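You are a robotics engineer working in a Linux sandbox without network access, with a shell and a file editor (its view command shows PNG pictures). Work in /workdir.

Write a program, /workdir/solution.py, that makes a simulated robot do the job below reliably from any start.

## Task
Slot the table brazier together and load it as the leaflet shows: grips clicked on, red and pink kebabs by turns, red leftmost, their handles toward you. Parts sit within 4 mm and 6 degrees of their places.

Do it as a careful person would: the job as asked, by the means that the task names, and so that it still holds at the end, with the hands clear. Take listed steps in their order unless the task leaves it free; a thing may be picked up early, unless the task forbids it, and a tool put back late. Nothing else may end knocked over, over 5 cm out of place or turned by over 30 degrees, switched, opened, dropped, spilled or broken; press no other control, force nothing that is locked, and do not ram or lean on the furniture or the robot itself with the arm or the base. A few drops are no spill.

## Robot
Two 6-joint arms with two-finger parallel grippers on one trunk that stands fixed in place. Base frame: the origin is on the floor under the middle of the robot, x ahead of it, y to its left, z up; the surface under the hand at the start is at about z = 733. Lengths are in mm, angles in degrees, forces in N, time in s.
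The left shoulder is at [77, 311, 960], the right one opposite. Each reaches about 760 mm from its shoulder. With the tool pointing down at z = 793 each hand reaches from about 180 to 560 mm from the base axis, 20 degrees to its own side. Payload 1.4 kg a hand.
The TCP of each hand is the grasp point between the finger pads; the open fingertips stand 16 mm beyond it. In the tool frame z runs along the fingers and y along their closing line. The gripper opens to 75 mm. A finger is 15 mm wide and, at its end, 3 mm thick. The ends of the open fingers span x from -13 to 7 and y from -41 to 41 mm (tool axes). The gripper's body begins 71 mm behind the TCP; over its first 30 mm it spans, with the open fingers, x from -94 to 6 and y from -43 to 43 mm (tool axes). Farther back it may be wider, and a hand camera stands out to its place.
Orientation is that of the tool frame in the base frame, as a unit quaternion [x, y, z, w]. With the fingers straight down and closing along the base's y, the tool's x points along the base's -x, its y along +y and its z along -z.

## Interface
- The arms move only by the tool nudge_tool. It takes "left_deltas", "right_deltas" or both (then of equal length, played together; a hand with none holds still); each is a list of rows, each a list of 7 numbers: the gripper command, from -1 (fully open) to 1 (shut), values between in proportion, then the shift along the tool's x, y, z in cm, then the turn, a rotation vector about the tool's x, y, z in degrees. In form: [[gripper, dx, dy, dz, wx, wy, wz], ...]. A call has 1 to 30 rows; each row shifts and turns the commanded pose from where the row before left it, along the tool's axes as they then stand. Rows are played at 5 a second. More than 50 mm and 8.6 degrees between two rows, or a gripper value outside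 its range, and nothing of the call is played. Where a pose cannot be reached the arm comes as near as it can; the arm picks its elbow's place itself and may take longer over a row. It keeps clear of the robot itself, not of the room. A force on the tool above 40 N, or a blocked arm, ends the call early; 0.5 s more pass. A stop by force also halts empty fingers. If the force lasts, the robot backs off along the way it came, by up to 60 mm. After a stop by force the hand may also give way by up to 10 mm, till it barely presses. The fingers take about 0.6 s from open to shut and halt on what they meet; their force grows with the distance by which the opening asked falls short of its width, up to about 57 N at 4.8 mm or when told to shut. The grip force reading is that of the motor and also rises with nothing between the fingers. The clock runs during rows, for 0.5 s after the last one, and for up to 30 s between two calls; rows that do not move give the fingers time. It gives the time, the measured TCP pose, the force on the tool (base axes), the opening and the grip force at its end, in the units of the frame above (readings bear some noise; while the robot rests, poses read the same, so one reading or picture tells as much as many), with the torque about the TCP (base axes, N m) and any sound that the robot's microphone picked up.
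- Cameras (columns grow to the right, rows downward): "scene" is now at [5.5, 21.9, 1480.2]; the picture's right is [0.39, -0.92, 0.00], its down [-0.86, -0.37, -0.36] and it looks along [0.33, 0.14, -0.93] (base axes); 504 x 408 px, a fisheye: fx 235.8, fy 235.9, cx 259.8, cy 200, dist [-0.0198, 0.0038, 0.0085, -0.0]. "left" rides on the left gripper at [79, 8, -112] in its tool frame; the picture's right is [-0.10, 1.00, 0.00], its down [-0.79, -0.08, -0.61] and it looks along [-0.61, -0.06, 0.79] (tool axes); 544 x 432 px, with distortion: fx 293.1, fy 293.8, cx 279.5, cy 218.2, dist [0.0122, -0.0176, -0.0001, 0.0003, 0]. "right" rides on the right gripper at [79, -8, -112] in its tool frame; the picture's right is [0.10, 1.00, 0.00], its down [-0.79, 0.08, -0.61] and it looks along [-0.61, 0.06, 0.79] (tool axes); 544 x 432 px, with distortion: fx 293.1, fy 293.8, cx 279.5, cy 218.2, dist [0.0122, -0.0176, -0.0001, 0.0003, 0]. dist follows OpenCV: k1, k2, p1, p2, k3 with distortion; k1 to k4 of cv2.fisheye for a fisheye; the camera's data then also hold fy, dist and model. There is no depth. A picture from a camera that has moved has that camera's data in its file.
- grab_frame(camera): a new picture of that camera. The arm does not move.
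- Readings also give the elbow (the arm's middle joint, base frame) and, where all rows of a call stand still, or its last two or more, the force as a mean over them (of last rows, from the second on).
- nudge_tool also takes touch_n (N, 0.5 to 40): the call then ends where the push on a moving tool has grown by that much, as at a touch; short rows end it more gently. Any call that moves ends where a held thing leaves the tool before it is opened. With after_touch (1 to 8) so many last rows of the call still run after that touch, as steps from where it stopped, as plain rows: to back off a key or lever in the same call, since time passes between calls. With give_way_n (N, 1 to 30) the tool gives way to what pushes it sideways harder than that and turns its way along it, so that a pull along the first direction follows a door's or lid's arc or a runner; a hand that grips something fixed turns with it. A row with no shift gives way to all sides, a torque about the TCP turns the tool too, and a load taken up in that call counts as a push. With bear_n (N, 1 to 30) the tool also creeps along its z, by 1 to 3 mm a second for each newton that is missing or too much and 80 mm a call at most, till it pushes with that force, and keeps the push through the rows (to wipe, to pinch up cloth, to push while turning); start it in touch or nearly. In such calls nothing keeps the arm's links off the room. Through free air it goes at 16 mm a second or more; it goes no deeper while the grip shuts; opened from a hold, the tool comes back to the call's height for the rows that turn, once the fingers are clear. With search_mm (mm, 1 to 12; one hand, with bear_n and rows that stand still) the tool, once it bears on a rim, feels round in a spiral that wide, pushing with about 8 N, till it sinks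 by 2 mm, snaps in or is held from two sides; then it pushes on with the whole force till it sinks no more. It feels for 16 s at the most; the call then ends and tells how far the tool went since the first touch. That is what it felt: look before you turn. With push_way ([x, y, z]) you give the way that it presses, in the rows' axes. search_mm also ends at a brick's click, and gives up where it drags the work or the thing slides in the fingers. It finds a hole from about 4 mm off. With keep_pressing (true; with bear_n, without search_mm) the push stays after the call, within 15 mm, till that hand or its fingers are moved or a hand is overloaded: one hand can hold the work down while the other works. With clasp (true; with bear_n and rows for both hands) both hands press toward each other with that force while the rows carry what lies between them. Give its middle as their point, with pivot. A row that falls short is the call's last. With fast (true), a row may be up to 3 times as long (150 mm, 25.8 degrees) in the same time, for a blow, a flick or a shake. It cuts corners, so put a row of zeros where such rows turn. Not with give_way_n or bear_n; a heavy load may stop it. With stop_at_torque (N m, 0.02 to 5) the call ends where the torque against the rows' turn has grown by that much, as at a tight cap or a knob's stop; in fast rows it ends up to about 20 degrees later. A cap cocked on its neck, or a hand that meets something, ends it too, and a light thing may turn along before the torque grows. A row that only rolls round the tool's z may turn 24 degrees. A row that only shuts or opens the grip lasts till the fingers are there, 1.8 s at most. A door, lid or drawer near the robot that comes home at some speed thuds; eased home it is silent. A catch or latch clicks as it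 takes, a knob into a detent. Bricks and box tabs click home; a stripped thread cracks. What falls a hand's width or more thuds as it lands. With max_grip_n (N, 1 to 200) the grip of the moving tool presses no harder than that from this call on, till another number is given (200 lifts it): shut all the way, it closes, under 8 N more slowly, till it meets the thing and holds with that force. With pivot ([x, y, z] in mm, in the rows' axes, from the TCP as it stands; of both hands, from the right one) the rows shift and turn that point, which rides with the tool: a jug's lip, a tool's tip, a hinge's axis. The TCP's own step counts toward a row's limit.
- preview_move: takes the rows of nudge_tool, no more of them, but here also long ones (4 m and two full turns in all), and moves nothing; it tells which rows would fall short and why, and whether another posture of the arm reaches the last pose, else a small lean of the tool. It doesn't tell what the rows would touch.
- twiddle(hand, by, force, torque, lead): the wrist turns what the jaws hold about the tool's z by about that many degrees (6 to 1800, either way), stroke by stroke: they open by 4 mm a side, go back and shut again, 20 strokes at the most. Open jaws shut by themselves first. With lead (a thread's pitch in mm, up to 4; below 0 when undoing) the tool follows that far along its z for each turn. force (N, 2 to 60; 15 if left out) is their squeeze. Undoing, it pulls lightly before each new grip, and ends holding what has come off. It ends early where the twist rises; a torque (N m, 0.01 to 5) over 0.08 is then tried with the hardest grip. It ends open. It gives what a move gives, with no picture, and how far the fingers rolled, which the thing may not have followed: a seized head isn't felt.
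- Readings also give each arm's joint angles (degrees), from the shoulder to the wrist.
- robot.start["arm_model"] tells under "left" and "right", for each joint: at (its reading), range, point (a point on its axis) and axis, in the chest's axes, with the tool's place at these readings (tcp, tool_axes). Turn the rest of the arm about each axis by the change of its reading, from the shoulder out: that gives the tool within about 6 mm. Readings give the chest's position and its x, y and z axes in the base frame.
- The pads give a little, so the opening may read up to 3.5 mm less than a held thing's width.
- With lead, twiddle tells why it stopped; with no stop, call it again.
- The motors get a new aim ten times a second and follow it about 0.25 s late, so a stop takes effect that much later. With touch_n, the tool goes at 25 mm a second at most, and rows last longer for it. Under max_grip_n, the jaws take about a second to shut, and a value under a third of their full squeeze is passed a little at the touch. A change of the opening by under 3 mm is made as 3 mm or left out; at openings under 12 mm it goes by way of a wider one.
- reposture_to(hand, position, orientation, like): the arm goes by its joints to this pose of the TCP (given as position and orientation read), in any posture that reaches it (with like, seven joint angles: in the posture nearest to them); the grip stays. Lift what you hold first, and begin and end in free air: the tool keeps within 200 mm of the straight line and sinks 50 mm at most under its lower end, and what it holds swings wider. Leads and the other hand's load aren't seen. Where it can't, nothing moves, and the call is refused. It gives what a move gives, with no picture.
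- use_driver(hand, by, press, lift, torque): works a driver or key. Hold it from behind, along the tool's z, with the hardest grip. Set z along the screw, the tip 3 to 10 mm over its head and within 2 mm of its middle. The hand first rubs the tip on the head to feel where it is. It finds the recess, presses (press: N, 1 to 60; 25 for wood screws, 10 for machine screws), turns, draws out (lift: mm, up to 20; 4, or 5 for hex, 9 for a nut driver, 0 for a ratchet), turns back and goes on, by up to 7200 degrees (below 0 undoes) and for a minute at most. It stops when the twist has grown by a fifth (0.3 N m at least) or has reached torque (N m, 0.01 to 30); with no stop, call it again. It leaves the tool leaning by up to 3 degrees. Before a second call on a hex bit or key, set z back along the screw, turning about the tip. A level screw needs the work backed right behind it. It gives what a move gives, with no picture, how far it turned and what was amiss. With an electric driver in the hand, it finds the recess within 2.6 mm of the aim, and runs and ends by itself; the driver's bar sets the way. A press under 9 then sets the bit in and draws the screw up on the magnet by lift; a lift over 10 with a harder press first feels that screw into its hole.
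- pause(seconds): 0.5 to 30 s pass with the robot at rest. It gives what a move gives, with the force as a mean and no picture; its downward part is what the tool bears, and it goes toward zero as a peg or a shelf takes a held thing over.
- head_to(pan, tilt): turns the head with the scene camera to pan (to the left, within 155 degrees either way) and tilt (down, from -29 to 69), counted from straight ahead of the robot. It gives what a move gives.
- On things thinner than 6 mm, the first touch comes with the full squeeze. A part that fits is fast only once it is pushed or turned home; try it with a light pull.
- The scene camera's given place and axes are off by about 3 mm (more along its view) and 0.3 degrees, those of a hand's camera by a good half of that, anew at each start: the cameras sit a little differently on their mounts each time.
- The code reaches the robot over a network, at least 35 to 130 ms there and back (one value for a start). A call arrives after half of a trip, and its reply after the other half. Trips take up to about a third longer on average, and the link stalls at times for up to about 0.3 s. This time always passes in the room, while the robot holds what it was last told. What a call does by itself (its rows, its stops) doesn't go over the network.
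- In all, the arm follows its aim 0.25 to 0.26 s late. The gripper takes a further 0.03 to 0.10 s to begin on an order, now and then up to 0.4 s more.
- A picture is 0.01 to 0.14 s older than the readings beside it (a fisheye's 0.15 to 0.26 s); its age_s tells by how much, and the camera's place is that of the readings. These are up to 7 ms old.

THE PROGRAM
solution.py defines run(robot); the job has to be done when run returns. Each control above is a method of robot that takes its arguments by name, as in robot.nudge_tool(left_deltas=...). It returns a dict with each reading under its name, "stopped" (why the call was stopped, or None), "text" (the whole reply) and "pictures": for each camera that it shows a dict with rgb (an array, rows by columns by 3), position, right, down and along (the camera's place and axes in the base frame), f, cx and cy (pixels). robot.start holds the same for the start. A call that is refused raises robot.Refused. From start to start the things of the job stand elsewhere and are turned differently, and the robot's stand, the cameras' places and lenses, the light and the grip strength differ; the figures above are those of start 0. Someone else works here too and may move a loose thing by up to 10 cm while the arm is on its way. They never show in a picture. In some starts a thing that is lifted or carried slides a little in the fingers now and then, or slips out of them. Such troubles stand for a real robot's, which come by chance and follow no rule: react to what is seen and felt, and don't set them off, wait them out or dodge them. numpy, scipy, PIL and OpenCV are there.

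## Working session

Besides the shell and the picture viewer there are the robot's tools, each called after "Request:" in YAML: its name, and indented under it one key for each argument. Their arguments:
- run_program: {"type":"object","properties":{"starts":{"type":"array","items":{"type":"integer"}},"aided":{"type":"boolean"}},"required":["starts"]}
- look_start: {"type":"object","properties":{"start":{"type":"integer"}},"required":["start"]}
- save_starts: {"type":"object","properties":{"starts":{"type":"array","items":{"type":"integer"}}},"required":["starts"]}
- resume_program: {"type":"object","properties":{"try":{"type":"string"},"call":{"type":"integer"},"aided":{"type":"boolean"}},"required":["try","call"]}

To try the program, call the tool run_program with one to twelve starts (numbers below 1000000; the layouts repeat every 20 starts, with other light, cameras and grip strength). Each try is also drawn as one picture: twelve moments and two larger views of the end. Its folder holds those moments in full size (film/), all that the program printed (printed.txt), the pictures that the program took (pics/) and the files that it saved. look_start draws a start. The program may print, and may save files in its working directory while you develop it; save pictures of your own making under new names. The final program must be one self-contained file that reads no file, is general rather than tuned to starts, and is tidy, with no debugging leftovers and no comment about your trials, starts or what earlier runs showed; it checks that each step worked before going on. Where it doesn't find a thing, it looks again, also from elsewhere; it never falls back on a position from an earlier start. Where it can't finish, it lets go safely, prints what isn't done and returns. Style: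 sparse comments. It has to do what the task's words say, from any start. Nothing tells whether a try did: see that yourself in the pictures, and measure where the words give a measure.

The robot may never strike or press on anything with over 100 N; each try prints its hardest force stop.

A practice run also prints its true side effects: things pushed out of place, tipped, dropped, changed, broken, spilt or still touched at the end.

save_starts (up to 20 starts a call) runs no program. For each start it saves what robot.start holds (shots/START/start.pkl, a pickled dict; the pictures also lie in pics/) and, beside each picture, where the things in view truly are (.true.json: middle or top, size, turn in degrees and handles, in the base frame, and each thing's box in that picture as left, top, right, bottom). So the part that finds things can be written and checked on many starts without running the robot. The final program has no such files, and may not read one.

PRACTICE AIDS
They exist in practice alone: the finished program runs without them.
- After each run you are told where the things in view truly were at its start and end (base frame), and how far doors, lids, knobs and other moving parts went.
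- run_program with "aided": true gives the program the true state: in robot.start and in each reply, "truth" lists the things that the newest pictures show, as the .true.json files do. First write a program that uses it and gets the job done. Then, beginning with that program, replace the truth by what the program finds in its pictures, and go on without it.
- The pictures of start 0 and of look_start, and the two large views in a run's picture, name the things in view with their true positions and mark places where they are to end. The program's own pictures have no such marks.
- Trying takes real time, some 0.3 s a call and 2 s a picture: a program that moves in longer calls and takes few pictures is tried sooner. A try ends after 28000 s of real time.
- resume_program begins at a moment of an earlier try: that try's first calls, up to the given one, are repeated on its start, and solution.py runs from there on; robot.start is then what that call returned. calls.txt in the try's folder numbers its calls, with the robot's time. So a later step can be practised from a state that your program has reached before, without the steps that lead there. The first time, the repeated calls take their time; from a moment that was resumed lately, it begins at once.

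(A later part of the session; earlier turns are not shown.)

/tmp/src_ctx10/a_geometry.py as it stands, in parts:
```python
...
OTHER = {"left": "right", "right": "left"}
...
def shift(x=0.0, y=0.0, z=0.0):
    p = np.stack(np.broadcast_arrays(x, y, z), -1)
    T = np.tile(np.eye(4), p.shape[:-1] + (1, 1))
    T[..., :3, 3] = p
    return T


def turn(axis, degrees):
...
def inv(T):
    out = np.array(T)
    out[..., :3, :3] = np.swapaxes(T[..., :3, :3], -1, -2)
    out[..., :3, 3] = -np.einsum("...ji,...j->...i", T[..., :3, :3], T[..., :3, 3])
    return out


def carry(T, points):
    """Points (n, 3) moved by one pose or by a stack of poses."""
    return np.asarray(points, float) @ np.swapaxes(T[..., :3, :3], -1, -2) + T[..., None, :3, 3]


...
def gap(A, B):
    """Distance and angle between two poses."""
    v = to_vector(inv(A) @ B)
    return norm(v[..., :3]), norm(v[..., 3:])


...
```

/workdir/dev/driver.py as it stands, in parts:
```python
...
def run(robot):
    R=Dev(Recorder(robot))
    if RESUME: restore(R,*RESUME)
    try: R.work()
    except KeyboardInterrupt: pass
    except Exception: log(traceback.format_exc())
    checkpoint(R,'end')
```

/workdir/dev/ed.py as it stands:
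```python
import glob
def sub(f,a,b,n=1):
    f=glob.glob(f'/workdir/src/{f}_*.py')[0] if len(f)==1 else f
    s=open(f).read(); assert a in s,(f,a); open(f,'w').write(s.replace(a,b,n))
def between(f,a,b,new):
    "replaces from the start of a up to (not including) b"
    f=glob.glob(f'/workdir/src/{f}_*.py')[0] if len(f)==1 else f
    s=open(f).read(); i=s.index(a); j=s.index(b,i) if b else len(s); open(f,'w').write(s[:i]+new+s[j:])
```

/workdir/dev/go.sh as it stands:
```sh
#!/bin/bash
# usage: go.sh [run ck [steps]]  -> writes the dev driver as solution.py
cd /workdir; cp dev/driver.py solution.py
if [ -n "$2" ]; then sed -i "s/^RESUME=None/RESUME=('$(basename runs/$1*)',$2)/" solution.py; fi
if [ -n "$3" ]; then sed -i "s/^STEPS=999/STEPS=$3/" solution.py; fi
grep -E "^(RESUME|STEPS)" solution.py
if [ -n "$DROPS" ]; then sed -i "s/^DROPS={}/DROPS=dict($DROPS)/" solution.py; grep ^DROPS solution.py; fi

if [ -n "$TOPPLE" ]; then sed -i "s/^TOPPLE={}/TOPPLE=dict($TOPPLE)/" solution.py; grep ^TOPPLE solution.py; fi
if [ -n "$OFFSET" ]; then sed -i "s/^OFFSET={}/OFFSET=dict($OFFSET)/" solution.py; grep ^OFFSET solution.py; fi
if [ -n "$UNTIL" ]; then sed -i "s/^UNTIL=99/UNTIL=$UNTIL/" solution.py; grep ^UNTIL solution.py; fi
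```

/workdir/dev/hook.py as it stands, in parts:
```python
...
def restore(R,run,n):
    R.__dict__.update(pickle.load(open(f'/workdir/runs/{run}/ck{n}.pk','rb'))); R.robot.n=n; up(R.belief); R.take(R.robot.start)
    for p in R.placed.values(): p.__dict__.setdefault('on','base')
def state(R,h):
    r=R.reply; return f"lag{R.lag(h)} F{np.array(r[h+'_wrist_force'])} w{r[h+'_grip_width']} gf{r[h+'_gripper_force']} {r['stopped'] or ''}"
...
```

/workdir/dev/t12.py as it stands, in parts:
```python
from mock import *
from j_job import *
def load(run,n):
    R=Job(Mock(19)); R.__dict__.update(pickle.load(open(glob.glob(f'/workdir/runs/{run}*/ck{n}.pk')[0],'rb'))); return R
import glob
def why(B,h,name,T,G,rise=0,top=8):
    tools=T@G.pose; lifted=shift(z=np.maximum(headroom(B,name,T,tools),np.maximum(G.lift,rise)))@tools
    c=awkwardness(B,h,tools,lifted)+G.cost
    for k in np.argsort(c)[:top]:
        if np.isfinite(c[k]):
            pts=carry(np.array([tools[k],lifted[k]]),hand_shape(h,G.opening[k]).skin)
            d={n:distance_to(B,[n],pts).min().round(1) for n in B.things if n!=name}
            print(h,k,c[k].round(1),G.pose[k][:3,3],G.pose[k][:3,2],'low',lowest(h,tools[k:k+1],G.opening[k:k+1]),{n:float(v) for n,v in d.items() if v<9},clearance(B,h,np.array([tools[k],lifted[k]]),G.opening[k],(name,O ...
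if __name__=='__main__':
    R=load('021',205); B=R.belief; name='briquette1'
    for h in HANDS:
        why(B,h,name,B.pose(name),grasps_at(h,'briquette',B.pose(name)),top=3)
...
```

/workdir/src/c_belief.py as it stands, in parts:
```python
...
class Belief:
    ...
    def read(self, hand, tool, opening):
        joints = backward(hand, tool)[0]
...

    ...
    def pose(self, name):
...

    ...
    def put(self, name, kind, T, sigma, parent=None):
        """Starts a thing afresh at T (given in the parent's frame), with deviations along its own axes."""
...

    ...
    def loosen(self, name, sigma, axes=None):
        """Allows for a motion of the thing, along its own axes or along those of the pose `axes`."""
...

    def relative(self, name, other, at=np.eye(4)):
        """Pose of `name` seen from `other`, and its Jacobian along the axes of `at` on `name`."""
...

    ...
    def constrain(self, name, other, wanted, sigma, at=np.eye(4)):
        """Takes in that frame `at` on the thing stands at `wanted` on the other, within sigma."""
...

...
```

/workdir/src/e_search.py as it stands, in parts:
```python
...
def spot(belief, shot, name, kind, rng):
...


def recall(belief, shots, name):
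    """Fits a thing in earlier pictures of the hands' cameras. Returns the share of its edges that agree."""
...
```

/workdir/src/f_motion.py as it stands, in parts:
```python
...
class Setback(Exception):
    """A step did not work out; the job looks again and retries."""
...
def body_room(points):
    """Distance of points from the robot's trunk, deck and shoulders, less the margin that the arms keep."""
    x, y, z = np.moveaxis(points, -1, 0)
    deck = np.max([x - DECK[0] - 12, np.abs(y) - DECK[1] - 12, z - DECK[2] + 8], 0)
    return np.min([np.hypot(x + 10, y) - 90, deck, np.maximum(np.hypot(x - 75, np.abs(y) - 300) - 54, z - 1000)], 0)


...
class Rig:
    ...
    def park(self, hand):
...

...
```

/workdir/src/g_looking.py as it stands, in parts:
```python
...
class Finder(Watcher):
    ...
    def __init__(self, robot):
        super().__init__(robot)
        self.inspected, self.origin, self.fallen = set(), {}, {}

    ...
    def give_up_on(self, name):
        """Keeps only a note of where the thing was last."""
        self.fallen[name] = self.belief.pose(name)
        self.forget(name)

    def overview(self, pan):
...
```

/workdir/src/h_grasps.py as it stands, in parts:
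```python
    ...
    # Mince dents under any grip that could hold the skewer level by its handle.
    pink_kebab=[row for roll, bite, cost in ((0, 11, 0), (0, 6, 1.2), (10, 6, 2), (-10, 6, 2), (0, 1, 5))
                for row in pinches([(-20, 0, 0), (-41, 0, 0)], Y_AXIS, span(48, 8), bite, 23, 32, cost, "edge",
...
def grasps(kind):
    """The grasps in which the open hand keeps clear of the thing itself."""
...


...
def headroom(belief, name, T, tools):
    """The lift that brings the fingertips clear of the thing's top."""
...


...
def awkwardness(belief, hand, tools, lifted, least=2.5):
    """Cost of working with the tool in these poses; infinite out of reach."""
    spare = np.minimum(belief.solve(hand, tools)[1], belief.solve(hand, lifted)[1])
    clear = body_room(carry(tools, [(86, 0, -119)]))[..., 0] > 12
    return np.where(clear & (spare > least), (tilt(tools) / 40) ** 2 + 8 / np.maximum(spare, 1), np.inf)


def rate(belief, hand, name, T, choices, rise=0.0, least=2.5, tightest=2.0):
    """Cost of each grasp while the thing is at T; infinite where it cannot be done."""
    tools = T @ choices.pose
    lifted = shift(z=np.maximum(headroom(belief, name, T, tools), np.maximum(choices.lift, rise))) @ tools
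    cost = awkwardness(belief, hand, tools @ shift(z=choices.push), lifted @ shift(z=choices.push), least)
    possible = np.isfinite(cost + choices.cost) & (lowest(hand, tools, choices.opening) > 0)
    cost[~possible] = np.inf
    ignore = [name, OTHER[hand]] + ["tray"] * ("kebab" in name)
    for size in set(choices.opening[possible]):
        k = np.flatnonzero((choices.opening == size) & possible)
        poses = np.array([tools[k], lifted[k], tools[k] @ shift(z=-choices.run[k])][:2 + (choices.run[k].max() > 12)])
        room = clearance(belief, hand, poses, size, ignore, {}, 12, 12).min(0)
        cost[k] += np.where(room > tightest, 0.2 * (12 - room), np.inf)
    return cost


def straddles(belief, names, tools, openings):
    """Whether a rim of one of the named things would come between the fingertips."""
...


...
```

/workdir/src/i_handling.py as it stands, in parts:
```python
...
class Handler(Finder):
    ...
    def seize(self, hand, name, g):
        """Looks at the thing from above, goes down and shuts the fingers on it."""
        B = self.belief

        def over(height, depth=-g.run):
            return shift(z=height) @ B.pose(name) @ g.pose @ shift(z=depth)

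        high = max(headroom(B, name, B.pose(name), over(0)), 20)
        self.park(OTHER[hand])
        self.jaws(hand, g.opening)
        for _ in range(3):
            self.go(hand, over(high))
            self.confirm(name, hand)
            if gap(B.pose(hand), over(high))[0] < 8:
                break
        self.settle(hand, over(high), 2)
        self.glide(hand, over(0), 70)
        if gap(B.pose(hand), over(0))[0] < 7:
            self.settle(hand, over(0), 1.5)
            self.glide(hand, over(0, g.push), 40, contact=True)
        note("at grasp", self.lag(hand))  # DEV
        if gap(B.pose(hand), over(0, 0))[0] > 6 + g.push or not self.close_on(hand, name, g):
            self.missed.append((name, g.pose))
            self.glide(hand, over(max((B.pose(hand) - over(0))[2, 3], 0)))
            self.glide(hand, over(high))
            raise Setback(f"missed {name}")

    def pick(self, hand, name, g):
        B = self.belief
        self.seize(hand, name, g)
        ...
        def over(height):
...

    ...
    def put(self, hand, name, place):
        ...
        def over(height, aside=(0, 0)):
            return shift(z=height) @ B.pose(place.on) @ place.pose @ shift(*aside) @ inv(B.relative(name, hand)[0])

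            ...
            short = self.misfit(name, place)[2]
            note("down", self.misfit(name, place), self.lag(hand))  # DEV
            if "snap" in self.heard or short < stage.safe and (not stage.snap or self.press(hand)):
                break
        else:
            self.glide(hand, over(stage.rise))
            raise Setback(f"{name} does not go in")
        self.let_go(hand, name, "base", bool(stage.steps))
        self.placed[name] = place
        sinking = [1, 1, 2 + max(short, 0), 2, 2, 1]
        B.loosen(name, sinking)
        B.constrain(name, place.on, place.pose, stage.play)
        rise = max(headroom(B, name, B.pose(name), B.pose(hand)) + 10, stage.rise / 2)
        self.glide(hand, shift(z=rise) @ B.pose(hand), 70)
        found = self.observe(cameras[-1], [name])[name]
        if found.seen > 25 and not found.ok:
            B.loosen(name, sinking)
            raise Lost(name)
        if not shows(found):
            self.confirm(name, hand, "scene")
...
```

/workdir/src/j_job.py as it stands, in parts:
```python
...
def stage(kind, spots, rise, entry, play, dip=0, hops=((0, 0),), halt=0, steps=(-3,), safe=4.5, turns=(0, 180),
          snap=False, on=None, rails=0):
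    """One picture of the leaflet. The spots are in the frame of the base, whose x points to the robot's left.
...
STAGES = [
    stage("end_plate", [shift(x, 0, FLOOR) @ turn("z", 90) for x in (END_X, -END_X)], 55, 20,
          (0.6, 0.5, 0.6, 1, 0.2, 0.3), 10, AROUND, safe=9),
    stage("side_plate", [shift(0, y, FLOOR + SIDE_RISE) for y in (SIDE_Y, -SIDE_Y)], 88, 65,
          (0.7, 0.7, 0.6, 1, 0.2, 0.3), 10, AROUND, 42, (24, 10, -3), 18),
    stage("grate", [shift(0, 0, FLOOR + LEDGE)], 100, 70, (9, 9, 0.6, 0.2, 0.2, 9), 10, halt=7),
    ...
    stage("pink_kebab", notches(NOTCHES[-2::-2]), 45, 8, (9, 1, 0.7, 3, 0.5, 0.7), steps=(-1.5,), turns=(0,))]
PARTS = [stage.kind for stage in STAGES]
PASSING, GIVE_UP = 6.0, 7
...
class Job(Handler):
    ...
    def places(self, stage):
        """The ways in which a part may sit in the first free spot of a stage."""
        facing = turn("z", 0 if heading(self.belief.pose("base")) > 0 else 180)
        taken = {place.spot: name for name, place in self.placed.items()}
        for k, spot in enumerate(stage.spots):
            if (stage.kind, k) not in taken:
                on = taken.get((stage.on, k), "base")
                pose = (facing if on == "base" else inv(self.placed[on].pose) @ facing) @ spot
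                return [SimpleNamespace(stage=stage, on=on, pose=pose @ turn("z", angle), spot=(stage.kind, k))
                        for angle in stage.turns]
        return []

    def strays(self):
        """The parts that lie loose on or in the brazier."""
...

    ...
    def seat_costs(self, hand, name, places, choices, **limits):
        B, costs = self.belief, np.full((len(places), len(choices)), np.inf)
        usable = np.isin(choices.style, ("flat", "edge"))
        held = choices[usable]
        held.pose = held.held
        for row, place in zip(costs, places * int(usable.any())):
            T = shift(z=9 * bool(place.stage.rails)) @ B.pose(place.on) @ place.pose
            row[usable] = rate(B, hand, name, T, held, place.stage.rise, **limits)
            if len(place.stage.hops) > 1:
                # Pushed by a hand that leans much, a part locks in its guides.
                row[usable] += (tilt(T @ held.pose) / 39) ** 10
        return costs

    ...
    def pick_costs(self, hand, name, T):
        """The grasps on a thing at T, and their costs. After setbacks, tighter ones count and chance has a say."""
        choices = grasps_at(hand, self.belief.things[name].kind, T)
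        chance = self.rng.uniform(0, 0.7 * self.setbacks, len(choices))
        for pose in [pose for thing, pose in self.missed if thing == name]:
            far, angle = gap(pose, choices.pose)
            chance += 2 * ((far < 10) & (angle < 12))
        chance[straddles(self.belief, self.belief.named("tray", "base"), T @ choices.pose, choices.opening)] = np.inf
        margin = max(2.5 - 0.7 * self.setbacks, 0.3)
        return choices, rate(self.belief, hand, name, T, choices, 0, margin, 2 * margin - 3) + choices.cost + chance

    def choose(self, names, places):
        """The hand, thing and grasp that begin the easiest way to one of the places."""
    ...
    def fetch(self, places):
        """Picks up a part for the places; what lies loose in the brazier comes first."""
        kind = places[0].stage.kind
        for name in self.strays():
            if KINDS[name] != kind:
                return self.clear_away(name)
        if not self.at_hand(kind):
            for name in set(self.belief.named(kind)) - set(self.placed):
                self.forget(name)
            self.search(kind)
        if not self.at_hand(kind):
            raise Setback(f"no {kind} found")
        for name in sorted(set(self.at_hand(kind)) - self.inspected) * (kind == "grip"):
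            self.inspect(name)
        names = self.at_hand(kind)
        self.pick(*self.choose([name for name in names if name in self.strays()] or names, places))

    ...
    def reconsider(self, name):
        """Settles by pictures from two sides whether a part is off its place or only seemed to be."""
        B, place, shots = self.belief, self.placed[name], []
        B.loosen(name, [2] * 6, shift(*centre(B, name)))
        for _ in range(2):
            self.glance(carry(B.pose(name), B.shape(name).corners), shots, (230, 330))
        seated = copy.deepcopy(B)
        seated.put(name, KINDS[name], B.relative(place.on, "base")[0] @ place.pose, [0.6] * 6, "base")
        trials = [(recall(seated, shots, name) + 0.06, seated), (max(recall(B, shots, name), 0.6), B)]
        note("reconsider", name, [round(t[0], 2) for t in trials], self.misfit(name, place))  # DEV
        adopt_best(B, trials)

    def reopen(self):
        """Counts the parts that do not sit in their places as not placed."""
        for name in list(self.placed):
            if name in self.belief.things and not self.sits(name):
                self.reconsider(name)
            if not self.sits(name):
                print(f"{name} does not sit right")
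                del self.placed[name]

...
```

```bash
cd /workdir/dev; grep -n "kebab_shape(" ../src/b_shapes.py; python3 - <<'EOF'
from ed import *
# body margin
sub('f','deck = np.max([x - DECK[0] - 12, np.abs(y) - DECK[1] - 12, z - DECK[2] + 8], 0)','deck = np.max([x - DECK[0] - 15, np.abs(y) - DECK[1] - 12, z - DECK[2] + 8], 0)')
sub('h','''        poses = np.array([tools[k], lifted[k], tools[k] @ shift(z=-choices.run[k])][:2 + (choices.run[k].max() > 12)])''',
'''        poses = np.array([tools[k], lifted[k], tools[k] @ shift(z=-choices.run[k])])''')
sub('h','''    clear = body_room(carry(tools, [(86, 0, -119)]))[..., 0] > 12''','''    clear = body_room(carry(tools, [(86, 0, -119)]))[..., 0] > 9''')
# misses weigh more and more
between('j','''        chance = self.rng.uniform(0, 0.7 * self.setbacks, len(choices))''','''        chance[straddles(''','''        gaps = [gap(pose, choices.pose) for side, thing, pose in self.missed if (side, thing) == (hand, name)]
        misses = sum((far < 10) & (angle < 12) for far, angle in gaps)
        chance = self.rng.uniform(0, 0.7 * self.setbacks, len(choices)) + 3 * misses ** 2
''')
sub('i','''        high = max(headroom(B, name, B.pose(name), over(0)), 20)
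        self.park(OTHER[hand])''','''        high = max(headroom(B, name, B.pose(name), over(0)), 20)
        self.missed.append((hand, name, g.pose))
        self.park(OTHER[hand])''')
sub('i','''            self.missed.append((name, g.pose))
''','')
sub('i','''            raise Setback(f"missed {name}")

    def pick(''','''            raise Setback(f"missed {name}")
        self.missed.pop()

    def pick(''')
# slanted release
sub('g','self.inspected, self.origin, self.fallen = set(), {}, {}','self.inspected, self.tumbled, self.origin, self.fallen = set(), set(), {}, {}')
sub('g','''        self.fallen[name] = self.belief.pose(name)
''','''        self.fallen[name] = self.belief.pose(name)
        self.tumbled.add(name)
''')
sub('j','''PARTS = [stage.kind''','''# A skewer that fell may lie on its edge. Let go at a slant, it tips flat whichever way it lay.
SLANTS = [shift(0, 1.3 * side, 2.5) @ turn("x", 26 * side) for side in (1, -1)]
PARTS = [stage.kind''')
sub('j','''        taken = {place.spot: name for name, place in self.placed.items()}
''','''        taken = {place.spot: name for name, place in self.placed.items()}
        rolled = "kebab" in stage.kind and stage.kind in map(KINDS.get, self.tumbled - set(self.placed))
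''')
sub('j','''                return [SimpleNamespace(stage=stage, on=on, pose=pose @ turn("z", angle), spot=(stage.kind, k))
                        for angle in stage.turns]''','''                return [SimpleNamespace(stage=stage, on=on, pose=pose @ turn("z", angle), spot=(stage.kind, k),
                                        slant=slant)
                        for angle in stage.turns for slant in (SLANTS if rolled else [np.eye(4)])]''')
sub('j','T = shift(z=9 * bool(place.stage.rails)) @ B.pose(place.on) @ place.pose','T = shift(z=9 * bool(place.stage.rails)) @ B.pose(place.on) @ place.pose @ place.slant')
sub('j','''        self.pick(*self.choose([name for name in names if name in self.strays()] or names, places))''',
'''        urgent = [name for name in names if name in self.strays() or name in self.tumbled and "kebab" in kind]
        self.pick(*self.choose(urgent or names, places))''')
sub('j','''                del self.placed[name]''','''                self.tumbled.add(name)
                del self.placed[name]''')
sub('j','(recall(seated, shots, name) + 0.06, seated)','(recall(seated, shots, name) + 0.04, seated)')
sub('i','''            return shift(z=height) @ B.pose(place.on) @ place.pose @ shift(*aside) @ inv(B.relative(name, hand)[0])''',
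'''            seat = B.pose(place.on) @ place.pose @ shift(*aside) @ place.slant
            return shift(z=height) @ seat @ inv(B.relative(name, hand)[0])''')
sub('i','''        B.loosen(name, sinking)
        B.constrain(name, place.on, place.pose, stage.play)''','''        B.put(name, KINDS[name], B.relative(name, "base")[0] @ inv(place.slant), [0.5] * 6, "base")
        B.loosen(name, sinking)
        B.constrain(name, place.on, place.pose, stage.play)''')
sub('h','''for roll, bite, cost in ((0, 11, 0), (0, 6, 1.2), (10, 6, 2), (-10, 6, 2), (0, 1, 5))''','''for roll, bite, cost in ((0, 11, 0), (0, 6, 1.2), (10, 6, 2), (-10, 6, 2), (18, 6, 3), (-18, 6, 3), (0, 1, 5))''')
EOF
sed -n '/def put/,/def loosen/p' ../src/c_belief.py; sed -n '/def loosen/,$p' ../src/c_belief.py | head -60
```

```text
177:def kebab_shape(meat, radius):
219:              briquette=briquette_shape(), grip=grip_shape(), red_kebab=kebab_shape(RED, 14.4),
220:              pink_kebab=kebab_shape(PINK, 11.9), tray=tray_shape(), rack=rack_shape(), leaflet=leaflet_shape())
    def put(self, name, kind, T, sigma, parent=None):
        """Starts a thing afresh at T (given in the parent's frame), with deviations along its own axes."""
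        self.things[name] = SimpleNamespace(kind=kind, parent=parent, local=np.array(T))
        self.renew((name,), sigma)

    def attach(self, name, parent):
        (T, G), (F, H), b = self.locate(name), self.locate(parent), self.blocks[name,]
        A = np.eye(len(self.x))
        A[b] = adjoint(inv(T)) @ (G - H)
        self.P = A @ self.P @ A.T
        self.x[b] = 0
        self.things[name].parent, self.things[name].local = parent, inv(F) @ T

    def loosen(self, name, sigma, axes=None):
    def loosen(self, name, sigma, axes=None):
        """Allows for a motion of the thing, along its own axes or along those of the pose `axes`."""
        A = np.eye(6) if axes is None else adjoint(inv(self.pose(name)) @ axes)
        b = self.blocks[name,]
        self.P[b, b] += A @ np.diag(np.square(sigma)) @ A.T

    def relative(self, name, other, at=np.eye(4)):
        """Pose of `name` seen from `other`, and its Jacobian along the axes of `at` on `name`."""
        (T, G), (F, H) = self.locate(name), self.locate(other)
        return inv(F) @ T @ at, adjoint(inv(T @ at)) @ (G - H)

    def spread(self, name, other=None, at=np.eye(4)):
        H = self.relative(name, other, at)[1]
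        return np.sqrt(np.maximum(np.diag(H @ self.P @ H.T), 0))

    def constrain(self, name, other, wanted, sigma, at=np.eye(4)):
        """Takes in that frame `at` on the thing stands at `wanted` on the other, within sigma."""
        T, H = self.relative(name, other, at)
        K = self.P @ H.T @ np.linalg.inv(H @ self.P @ H.T + np.diag(np.square(sigma)))
        self.x += K @ to_vector(inv(T) @ wanted)
        self.P -= K @ H @ self.P
        self.P = (self.P + self.P.T) / 2

    def solids(self, names, near=None, reach=0.0):
        """Face planes of the named things' solids, perhaps only of things near some points."""
        parts = []
        for name in names:
            T, s = self.pose(name), self.shape(name)
            if near is None or norm(near - carry(T, [s.middle])).min() < s.radius + reach:
                parts.append((s.planes @ inv(T), s.counts, s.colours, np.full(len(s.counts), name)))
        if not parts:
            return None
        planes, counts, colours, owners = (np.concatenate(column) for column in zip(*parts))
        return SimpleNamespace(planes=planes, starts=np.cumsum(counts) - counts, counts=counts, colours=colours,
                               owners=owners)
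```

```bash
cd /workdir/dev; sed -n '/def locate/,/def pose/p' ../src/c_belief.py | head -40; python3 - <<'EOF'
from ed import *
sub('i','''        B.put(name, KINDS[name], B.relative(name, "base")[0] @ inv(place.slant), [0.5] * 6, "base")
''','')
sub('i','''        self.placed[name] = place
''','''        self.placed[name] = place
        B.things[name].local = B.things[name].local @ inv(place.slant)
''')
sub('/workdir/dev/hook.py',"    for p in R.placed.values(): p.__dict__.setdefault('on','base')","""    for p in R.placed.values(): p.__dict__.setdefault('on','base')
    R.missed=[m for m in R.missed if len(m)==3]; R.tumbled|=set(R.fallen)""")
EOF
python3 - <<'EOF'
import sys; sys.path[:0]=['/workdir/dev','/workdir/src']
from t12 import *
R=load('055_start214',425); R.tumbled=set(R.fallen); print(R.tumbled)
import j_job; j_job.note=print
P=R.places(STAGES[6]); print(R.choose(['pink_kebab3'],P)[2])
G=grasps('pink_kebab')
for h in HANDS:
    c=R.seat_costs(h,'pink_kebab3',P,G); roll=np.round(np.degrees(np.arcsin(G.pose[:,1,2])))
    _,f=R.pick_costs(h,'pink_kebab3',R.belief.pose('pink_kebab3'))
    for b in sorted(set(G.cost)): print(h,b,c[:,G.cost==b].min().round(1),f[G.cost==b].min().round(1),(c+f)[:,G.cost==b].min().round(1))
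EOF
```

```text
    def locate(self, name):
        """Pose of a hand, camera or thing, and how it moves with the state."""
        G = np.zeros((6, len(self.x)))
        if name is None:
            return np.eye(4), G
        if name in HANDS:
            error, torque = self.joint_error(name, self.joints[name])
            frames = self.stand(name) @ np.array(chain(name, self.joints[name] + error))
            twists = np.column_stack([adjoint(f)[:, 3 + "xyz".index(link[0])] for f, link in zip(frames, LINKS)])
            G[:, self.blocks[name, "zero"]] = G[:, self.blocks[name, "play"]] = twists
            G[:, self.blocks[name, "quirk"]] = twists * self.quirk_share(name, self.joints[name])
            G[:, self.blocks[name, "sag"]] = twists[:, 1:5] * torque
            G[:, self.blocks[name, "stand"]] = adjoint(shift(*frames[0][:3, 3]))
            return frames[6], G
        if name in self.things:
            parent, local, key = self.things[name].parent, self.things[name].local, (name,)
        else:
            parent, local, key = name[0] if name[0] in HANDS else None, self.mounts[name[0]], name
        T, G = self.locate(parent)
        T = T @ local
        G[:, self.blocks[key]] += adjoint(T @ shift(*self.value(*key)[:3]))
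        return T @ from_vector(self.value(*key)), G

    def pose(self, name):
{'pink_kebab3'}
choose ('left', 'pink_kebab3') edge [-42.4   1.7   9.8  -1.  171.4 -15. ] 6.2
([[-0.9902680687415704, 0.0, 0.13917310096006544, -42.391731009600655], [-0.024167155361971074, 0.984807753012208, -0.17195824553872419, 1.7195824553872419], [-0.1370587488362232, -0.17364817766693033, -0.9752236716571246, 9.752236716571247], [0.0, 0.0, 0.0, 1.0]], [[-0.9902680687415704, 0.0, 0.13917310096006544, -42.391731009600655], [-0.024167155361971074, 0.984807753012208, -0.17195824553872419, 1.7195824553872419], [-0.1370587488362232, -0.17364817766693033, -0.9752236716571246, 9.752236716571247], [0.0, 0.0, 0.0, 1.0]], 'edge', 2.5, 1.0, 12.0, 0.0, 40.0, 23.0, 32.0, 4.0)
left 0.0 inf 1.4 inf
left 0.5 inf 1.4 inf
left 1.2 inf 1.8 inf
left 1.7 inf 2.2 inf
left 2.0 2.4 2.7 7.7
left 2.5 2.3 3.2 6.5
left 3.0 2.3 inf inf
left 3.5 2.2 inf inf
left 5.0 inf 5.8 inf
left 5.5 inf 6.0 inf
right 0.0 inf 0.5 inf
right 0.5 inf 1.2 inf
right 1.2 inf 1.6 inf
right 1.7 inf 2.0 inf
right 2.0 inf 2.4 inf
right 2.5 inf 2.9 inf
right 3.0 3.3 inf inf
right 3.5 3.1 inf inf
right 5.0 inf 5.4 inf
right 5.5 inf 5.8 inf
```

```bash
cd /workdir/dev; python3 - <<'EOF'
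from ed import *
sub('h','(10, 6, 2), (-10, 6, 2), (18, 6, 3), (-18, 6, 3), (0, 1, 5))','(10, 6, 2), (-10, 6, 2), (0, 1, 5))')
EOF
cat > t71.py <<'EOF'
import sys; sys.path[:0]=['/workdir/dev','/workdir/src']
from t12 import *
import j_job,re
for run in sorted(glob.glob('/workdir/runs/055*')):
    txt=open(run+'/dev.log').read(); out=[]
    for m in re.finditer(r'CHECKPOINT (\d+) [^\n]*\n\s+choose \(.(\w+)., .(pink|red)_kebab(\d)',txt):
        R=load(run.split('/')[-1],int(m.group(1))); kind=m.group(3)+'_kebab'; name=kind+m.group(4); R.tumbled={name}; G=grasps(kind); row=[]
        for a in (26,20):
            j_job.SLANTS[:]=[shift(0,1.5*s,2.5)@turn('x',a*s) for s in(1,-1)]
            P=R.places(STAGES[5+(kind[0]=='p')])
            row.append('/'.join(f"{(R.seat_costs(h,name,P,G)).min():.0f}" for h in HANDS))
        out.append(kind[0]+str(P[0].spot[1])+' '+' '.join(row))
    print(run[-3:],' | '.join(out))
EOF
python3 t71.py
```

```text
210 r0 1/1 1/1 | r1 1/1 0/0 | r2 1/1 0/0 | p0 3/3 2/3 | p1 2/3 2/2 | p2 3/3 3/4
211 r0 1/1 1/1 | r1 1/1 0/1 | r2 1/1 0/1 | p0 2/inf 2/3 | p0 2/inf 2/3 | p1 2/3 2/3 | p2 3/3 2/3
212 r0 1/1 1/0 | r1 1/1 0/0 | r2 1/1 0/0 | p0 2/3 2/2 | p1 2/2 2/2 | p2 3/3 2/3
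213 r0 1/1 1/1 | r1 1/1 0/1 | r2 1/1 0/0 | p0 2/inf 2/3 | p1 2/3 2/3 | p2 3/3 2/3
214 r0 1/1 1/1 | r1 1/1 0/1 | r2 1/1 0/0 | p0 2/inf 2/3 | p0 2/inf 2/3 | p0 2/inf 2/3 | p2 3/3 2/3
215 r0 1/1 1/1 | r1 1/1 0/1 | r2 1/1 0/0 | p0 2/inf 2/3 | p1 2/inf 2/3 | p2 3/3 3/3
216 r0 1/1 1/1 | r1 1/1 0/1 | r2 1/1 0/0 | p0 2/3 2/3 | p1 2/3 2/3 | p2 3/3 3/3
217 r0 1/1 1/1 | r1 1/1 0/1 | r2 1/1 0/0 | p0 2/inf 2/3 | p1 3/inf 2/3 | p2 3/3 2/3
218 r0 1/1 1/0 | r1 1/1 0/0 | r2 1/1 0/0 | p0 2/3 2/2 | p1 3/3 2/2 | p2 3/3 3/3
219 r0 1/1 1/1 | r1 1/1 0/0 | r2 1/1 0/0 | p0 2/inf 2/3 | p1 3/3 2/2 | p2 3/3 3/3
```

```bash
cd /workdir/dev; python3 - <<'EOF'
from ed import *
sub('j','shift(0, 1.3 * side, 2.5) @ turn("x", 26 * side)','shift(0, 1.6 * side, 2.5) @ turn("x", 21 * side)')
EOF
cd ..; UNTIL=13 bash dev/go.sh 055_start214 425
```

```text
RESUME=('055_start214',425)
STEPS=999
UNTIL=13
```

Request:
resume_program:
  try: "055_start214"
  call: 425
  aided: true

```text
start 214: the program ran to its end; ended at 760 s after 23 calls; force stops 0; side effects: none; picture: runs/056_start214/film.png
truly, at the start (base frame, mm): brazier base middle [507.0, 110.0, 747.0], turned -88.0 degrees; brazier end plate middle [550.0, 430.0, 801.0], turned -90.0 degrees; notched side plate middle [440.0, 430.0, 776.0], turned -90.0 degrees; brazier end plate middle [605.0, 430.0, 801.0], turned -90.0 degrees; notched side plate middle [495.0, 430.0, 776.0], turned -90.0 degrees; coal grate middle [337.0, 403.0, 749.0], turned -88.0 degrees; charcoal briquette middle [317.0, 172.0, 749.0], turned 111.0 degrees; charcoal briquette middle [330.0, -14.0, 749.0], turned 30.0 degrees; lamb cube kebab middle [495.0, -148.0, 751.0], turned -92.0 degrees; minced kebab middle [492.0, -242.0,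 751.0], turned -92.0 degrees; lamb cube kebab middle [493.0, -195.0, 751.0], turned -92.0 degrees; minced kebab middle [488.0, -383.0, 751.0], turned -92.0 degrees; lamb cube kebab middle [489.0, -336.0, 751.0], turned -92.0 degrees; minced kebab middle [491.0, -289.0, 751.0], turned -92.0 degrees; wooden carrying grip middle [304.0, -167.0, 739.0], turned 66.0 degrees; wooden carrying grip middle [281.0, -275.0, 746.0], turned -63.0 degrees
truly, at the end (base frame, mm): brazier base middle [498.0, 83.0, 747.0], turned -76.0 degrees; brazier end plate middle [469.0, 201.0, 803.0], turned 14.0 degrees; notched side plate middle [435.0, 68.0, 808.0], turned 104.0 degrees; brazier end plate middle [527.0, -35.0, 803.0], turned -166.0 degrees; notched side plate middle [561.0, 98.0, 808.0], turned 104.0 degrees; coal grate middle [500.0, 84.0, 791.0], turned -76.0 degrees; charcoal briquette middle [514.0, 15.0, 795.0], turned 103.0 degrees; charcoal briquette middle [481.0, 148.0, 795.0], turned -76.0 degrees; lamb cube kebab middle [459.0, 94.0, 839.0], turned -76.0 degrees; minced kebab middle [451.0, 133.0, 843.0], turned -26.0 degrees; lamb cube kebab middle [441.0, 166.0, 839.0], turned -76.0 degrees; minced kebab middle [488.0, -383.0, 751.0], turned -92.0 degrees; lamb cube kebab middle [478.0, 19.0, 839.0], turned -77.0 degrees; minced kebab middle [491.0, -289.0, 751.0], turned -92.0 degrees; wooden carrying grip middle [527.0, -35.0, 863.0], turned -166.0 degrees; wooden carrying grip middle [469.0, 201.0, 863.0], turned 13.0 degrees
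```

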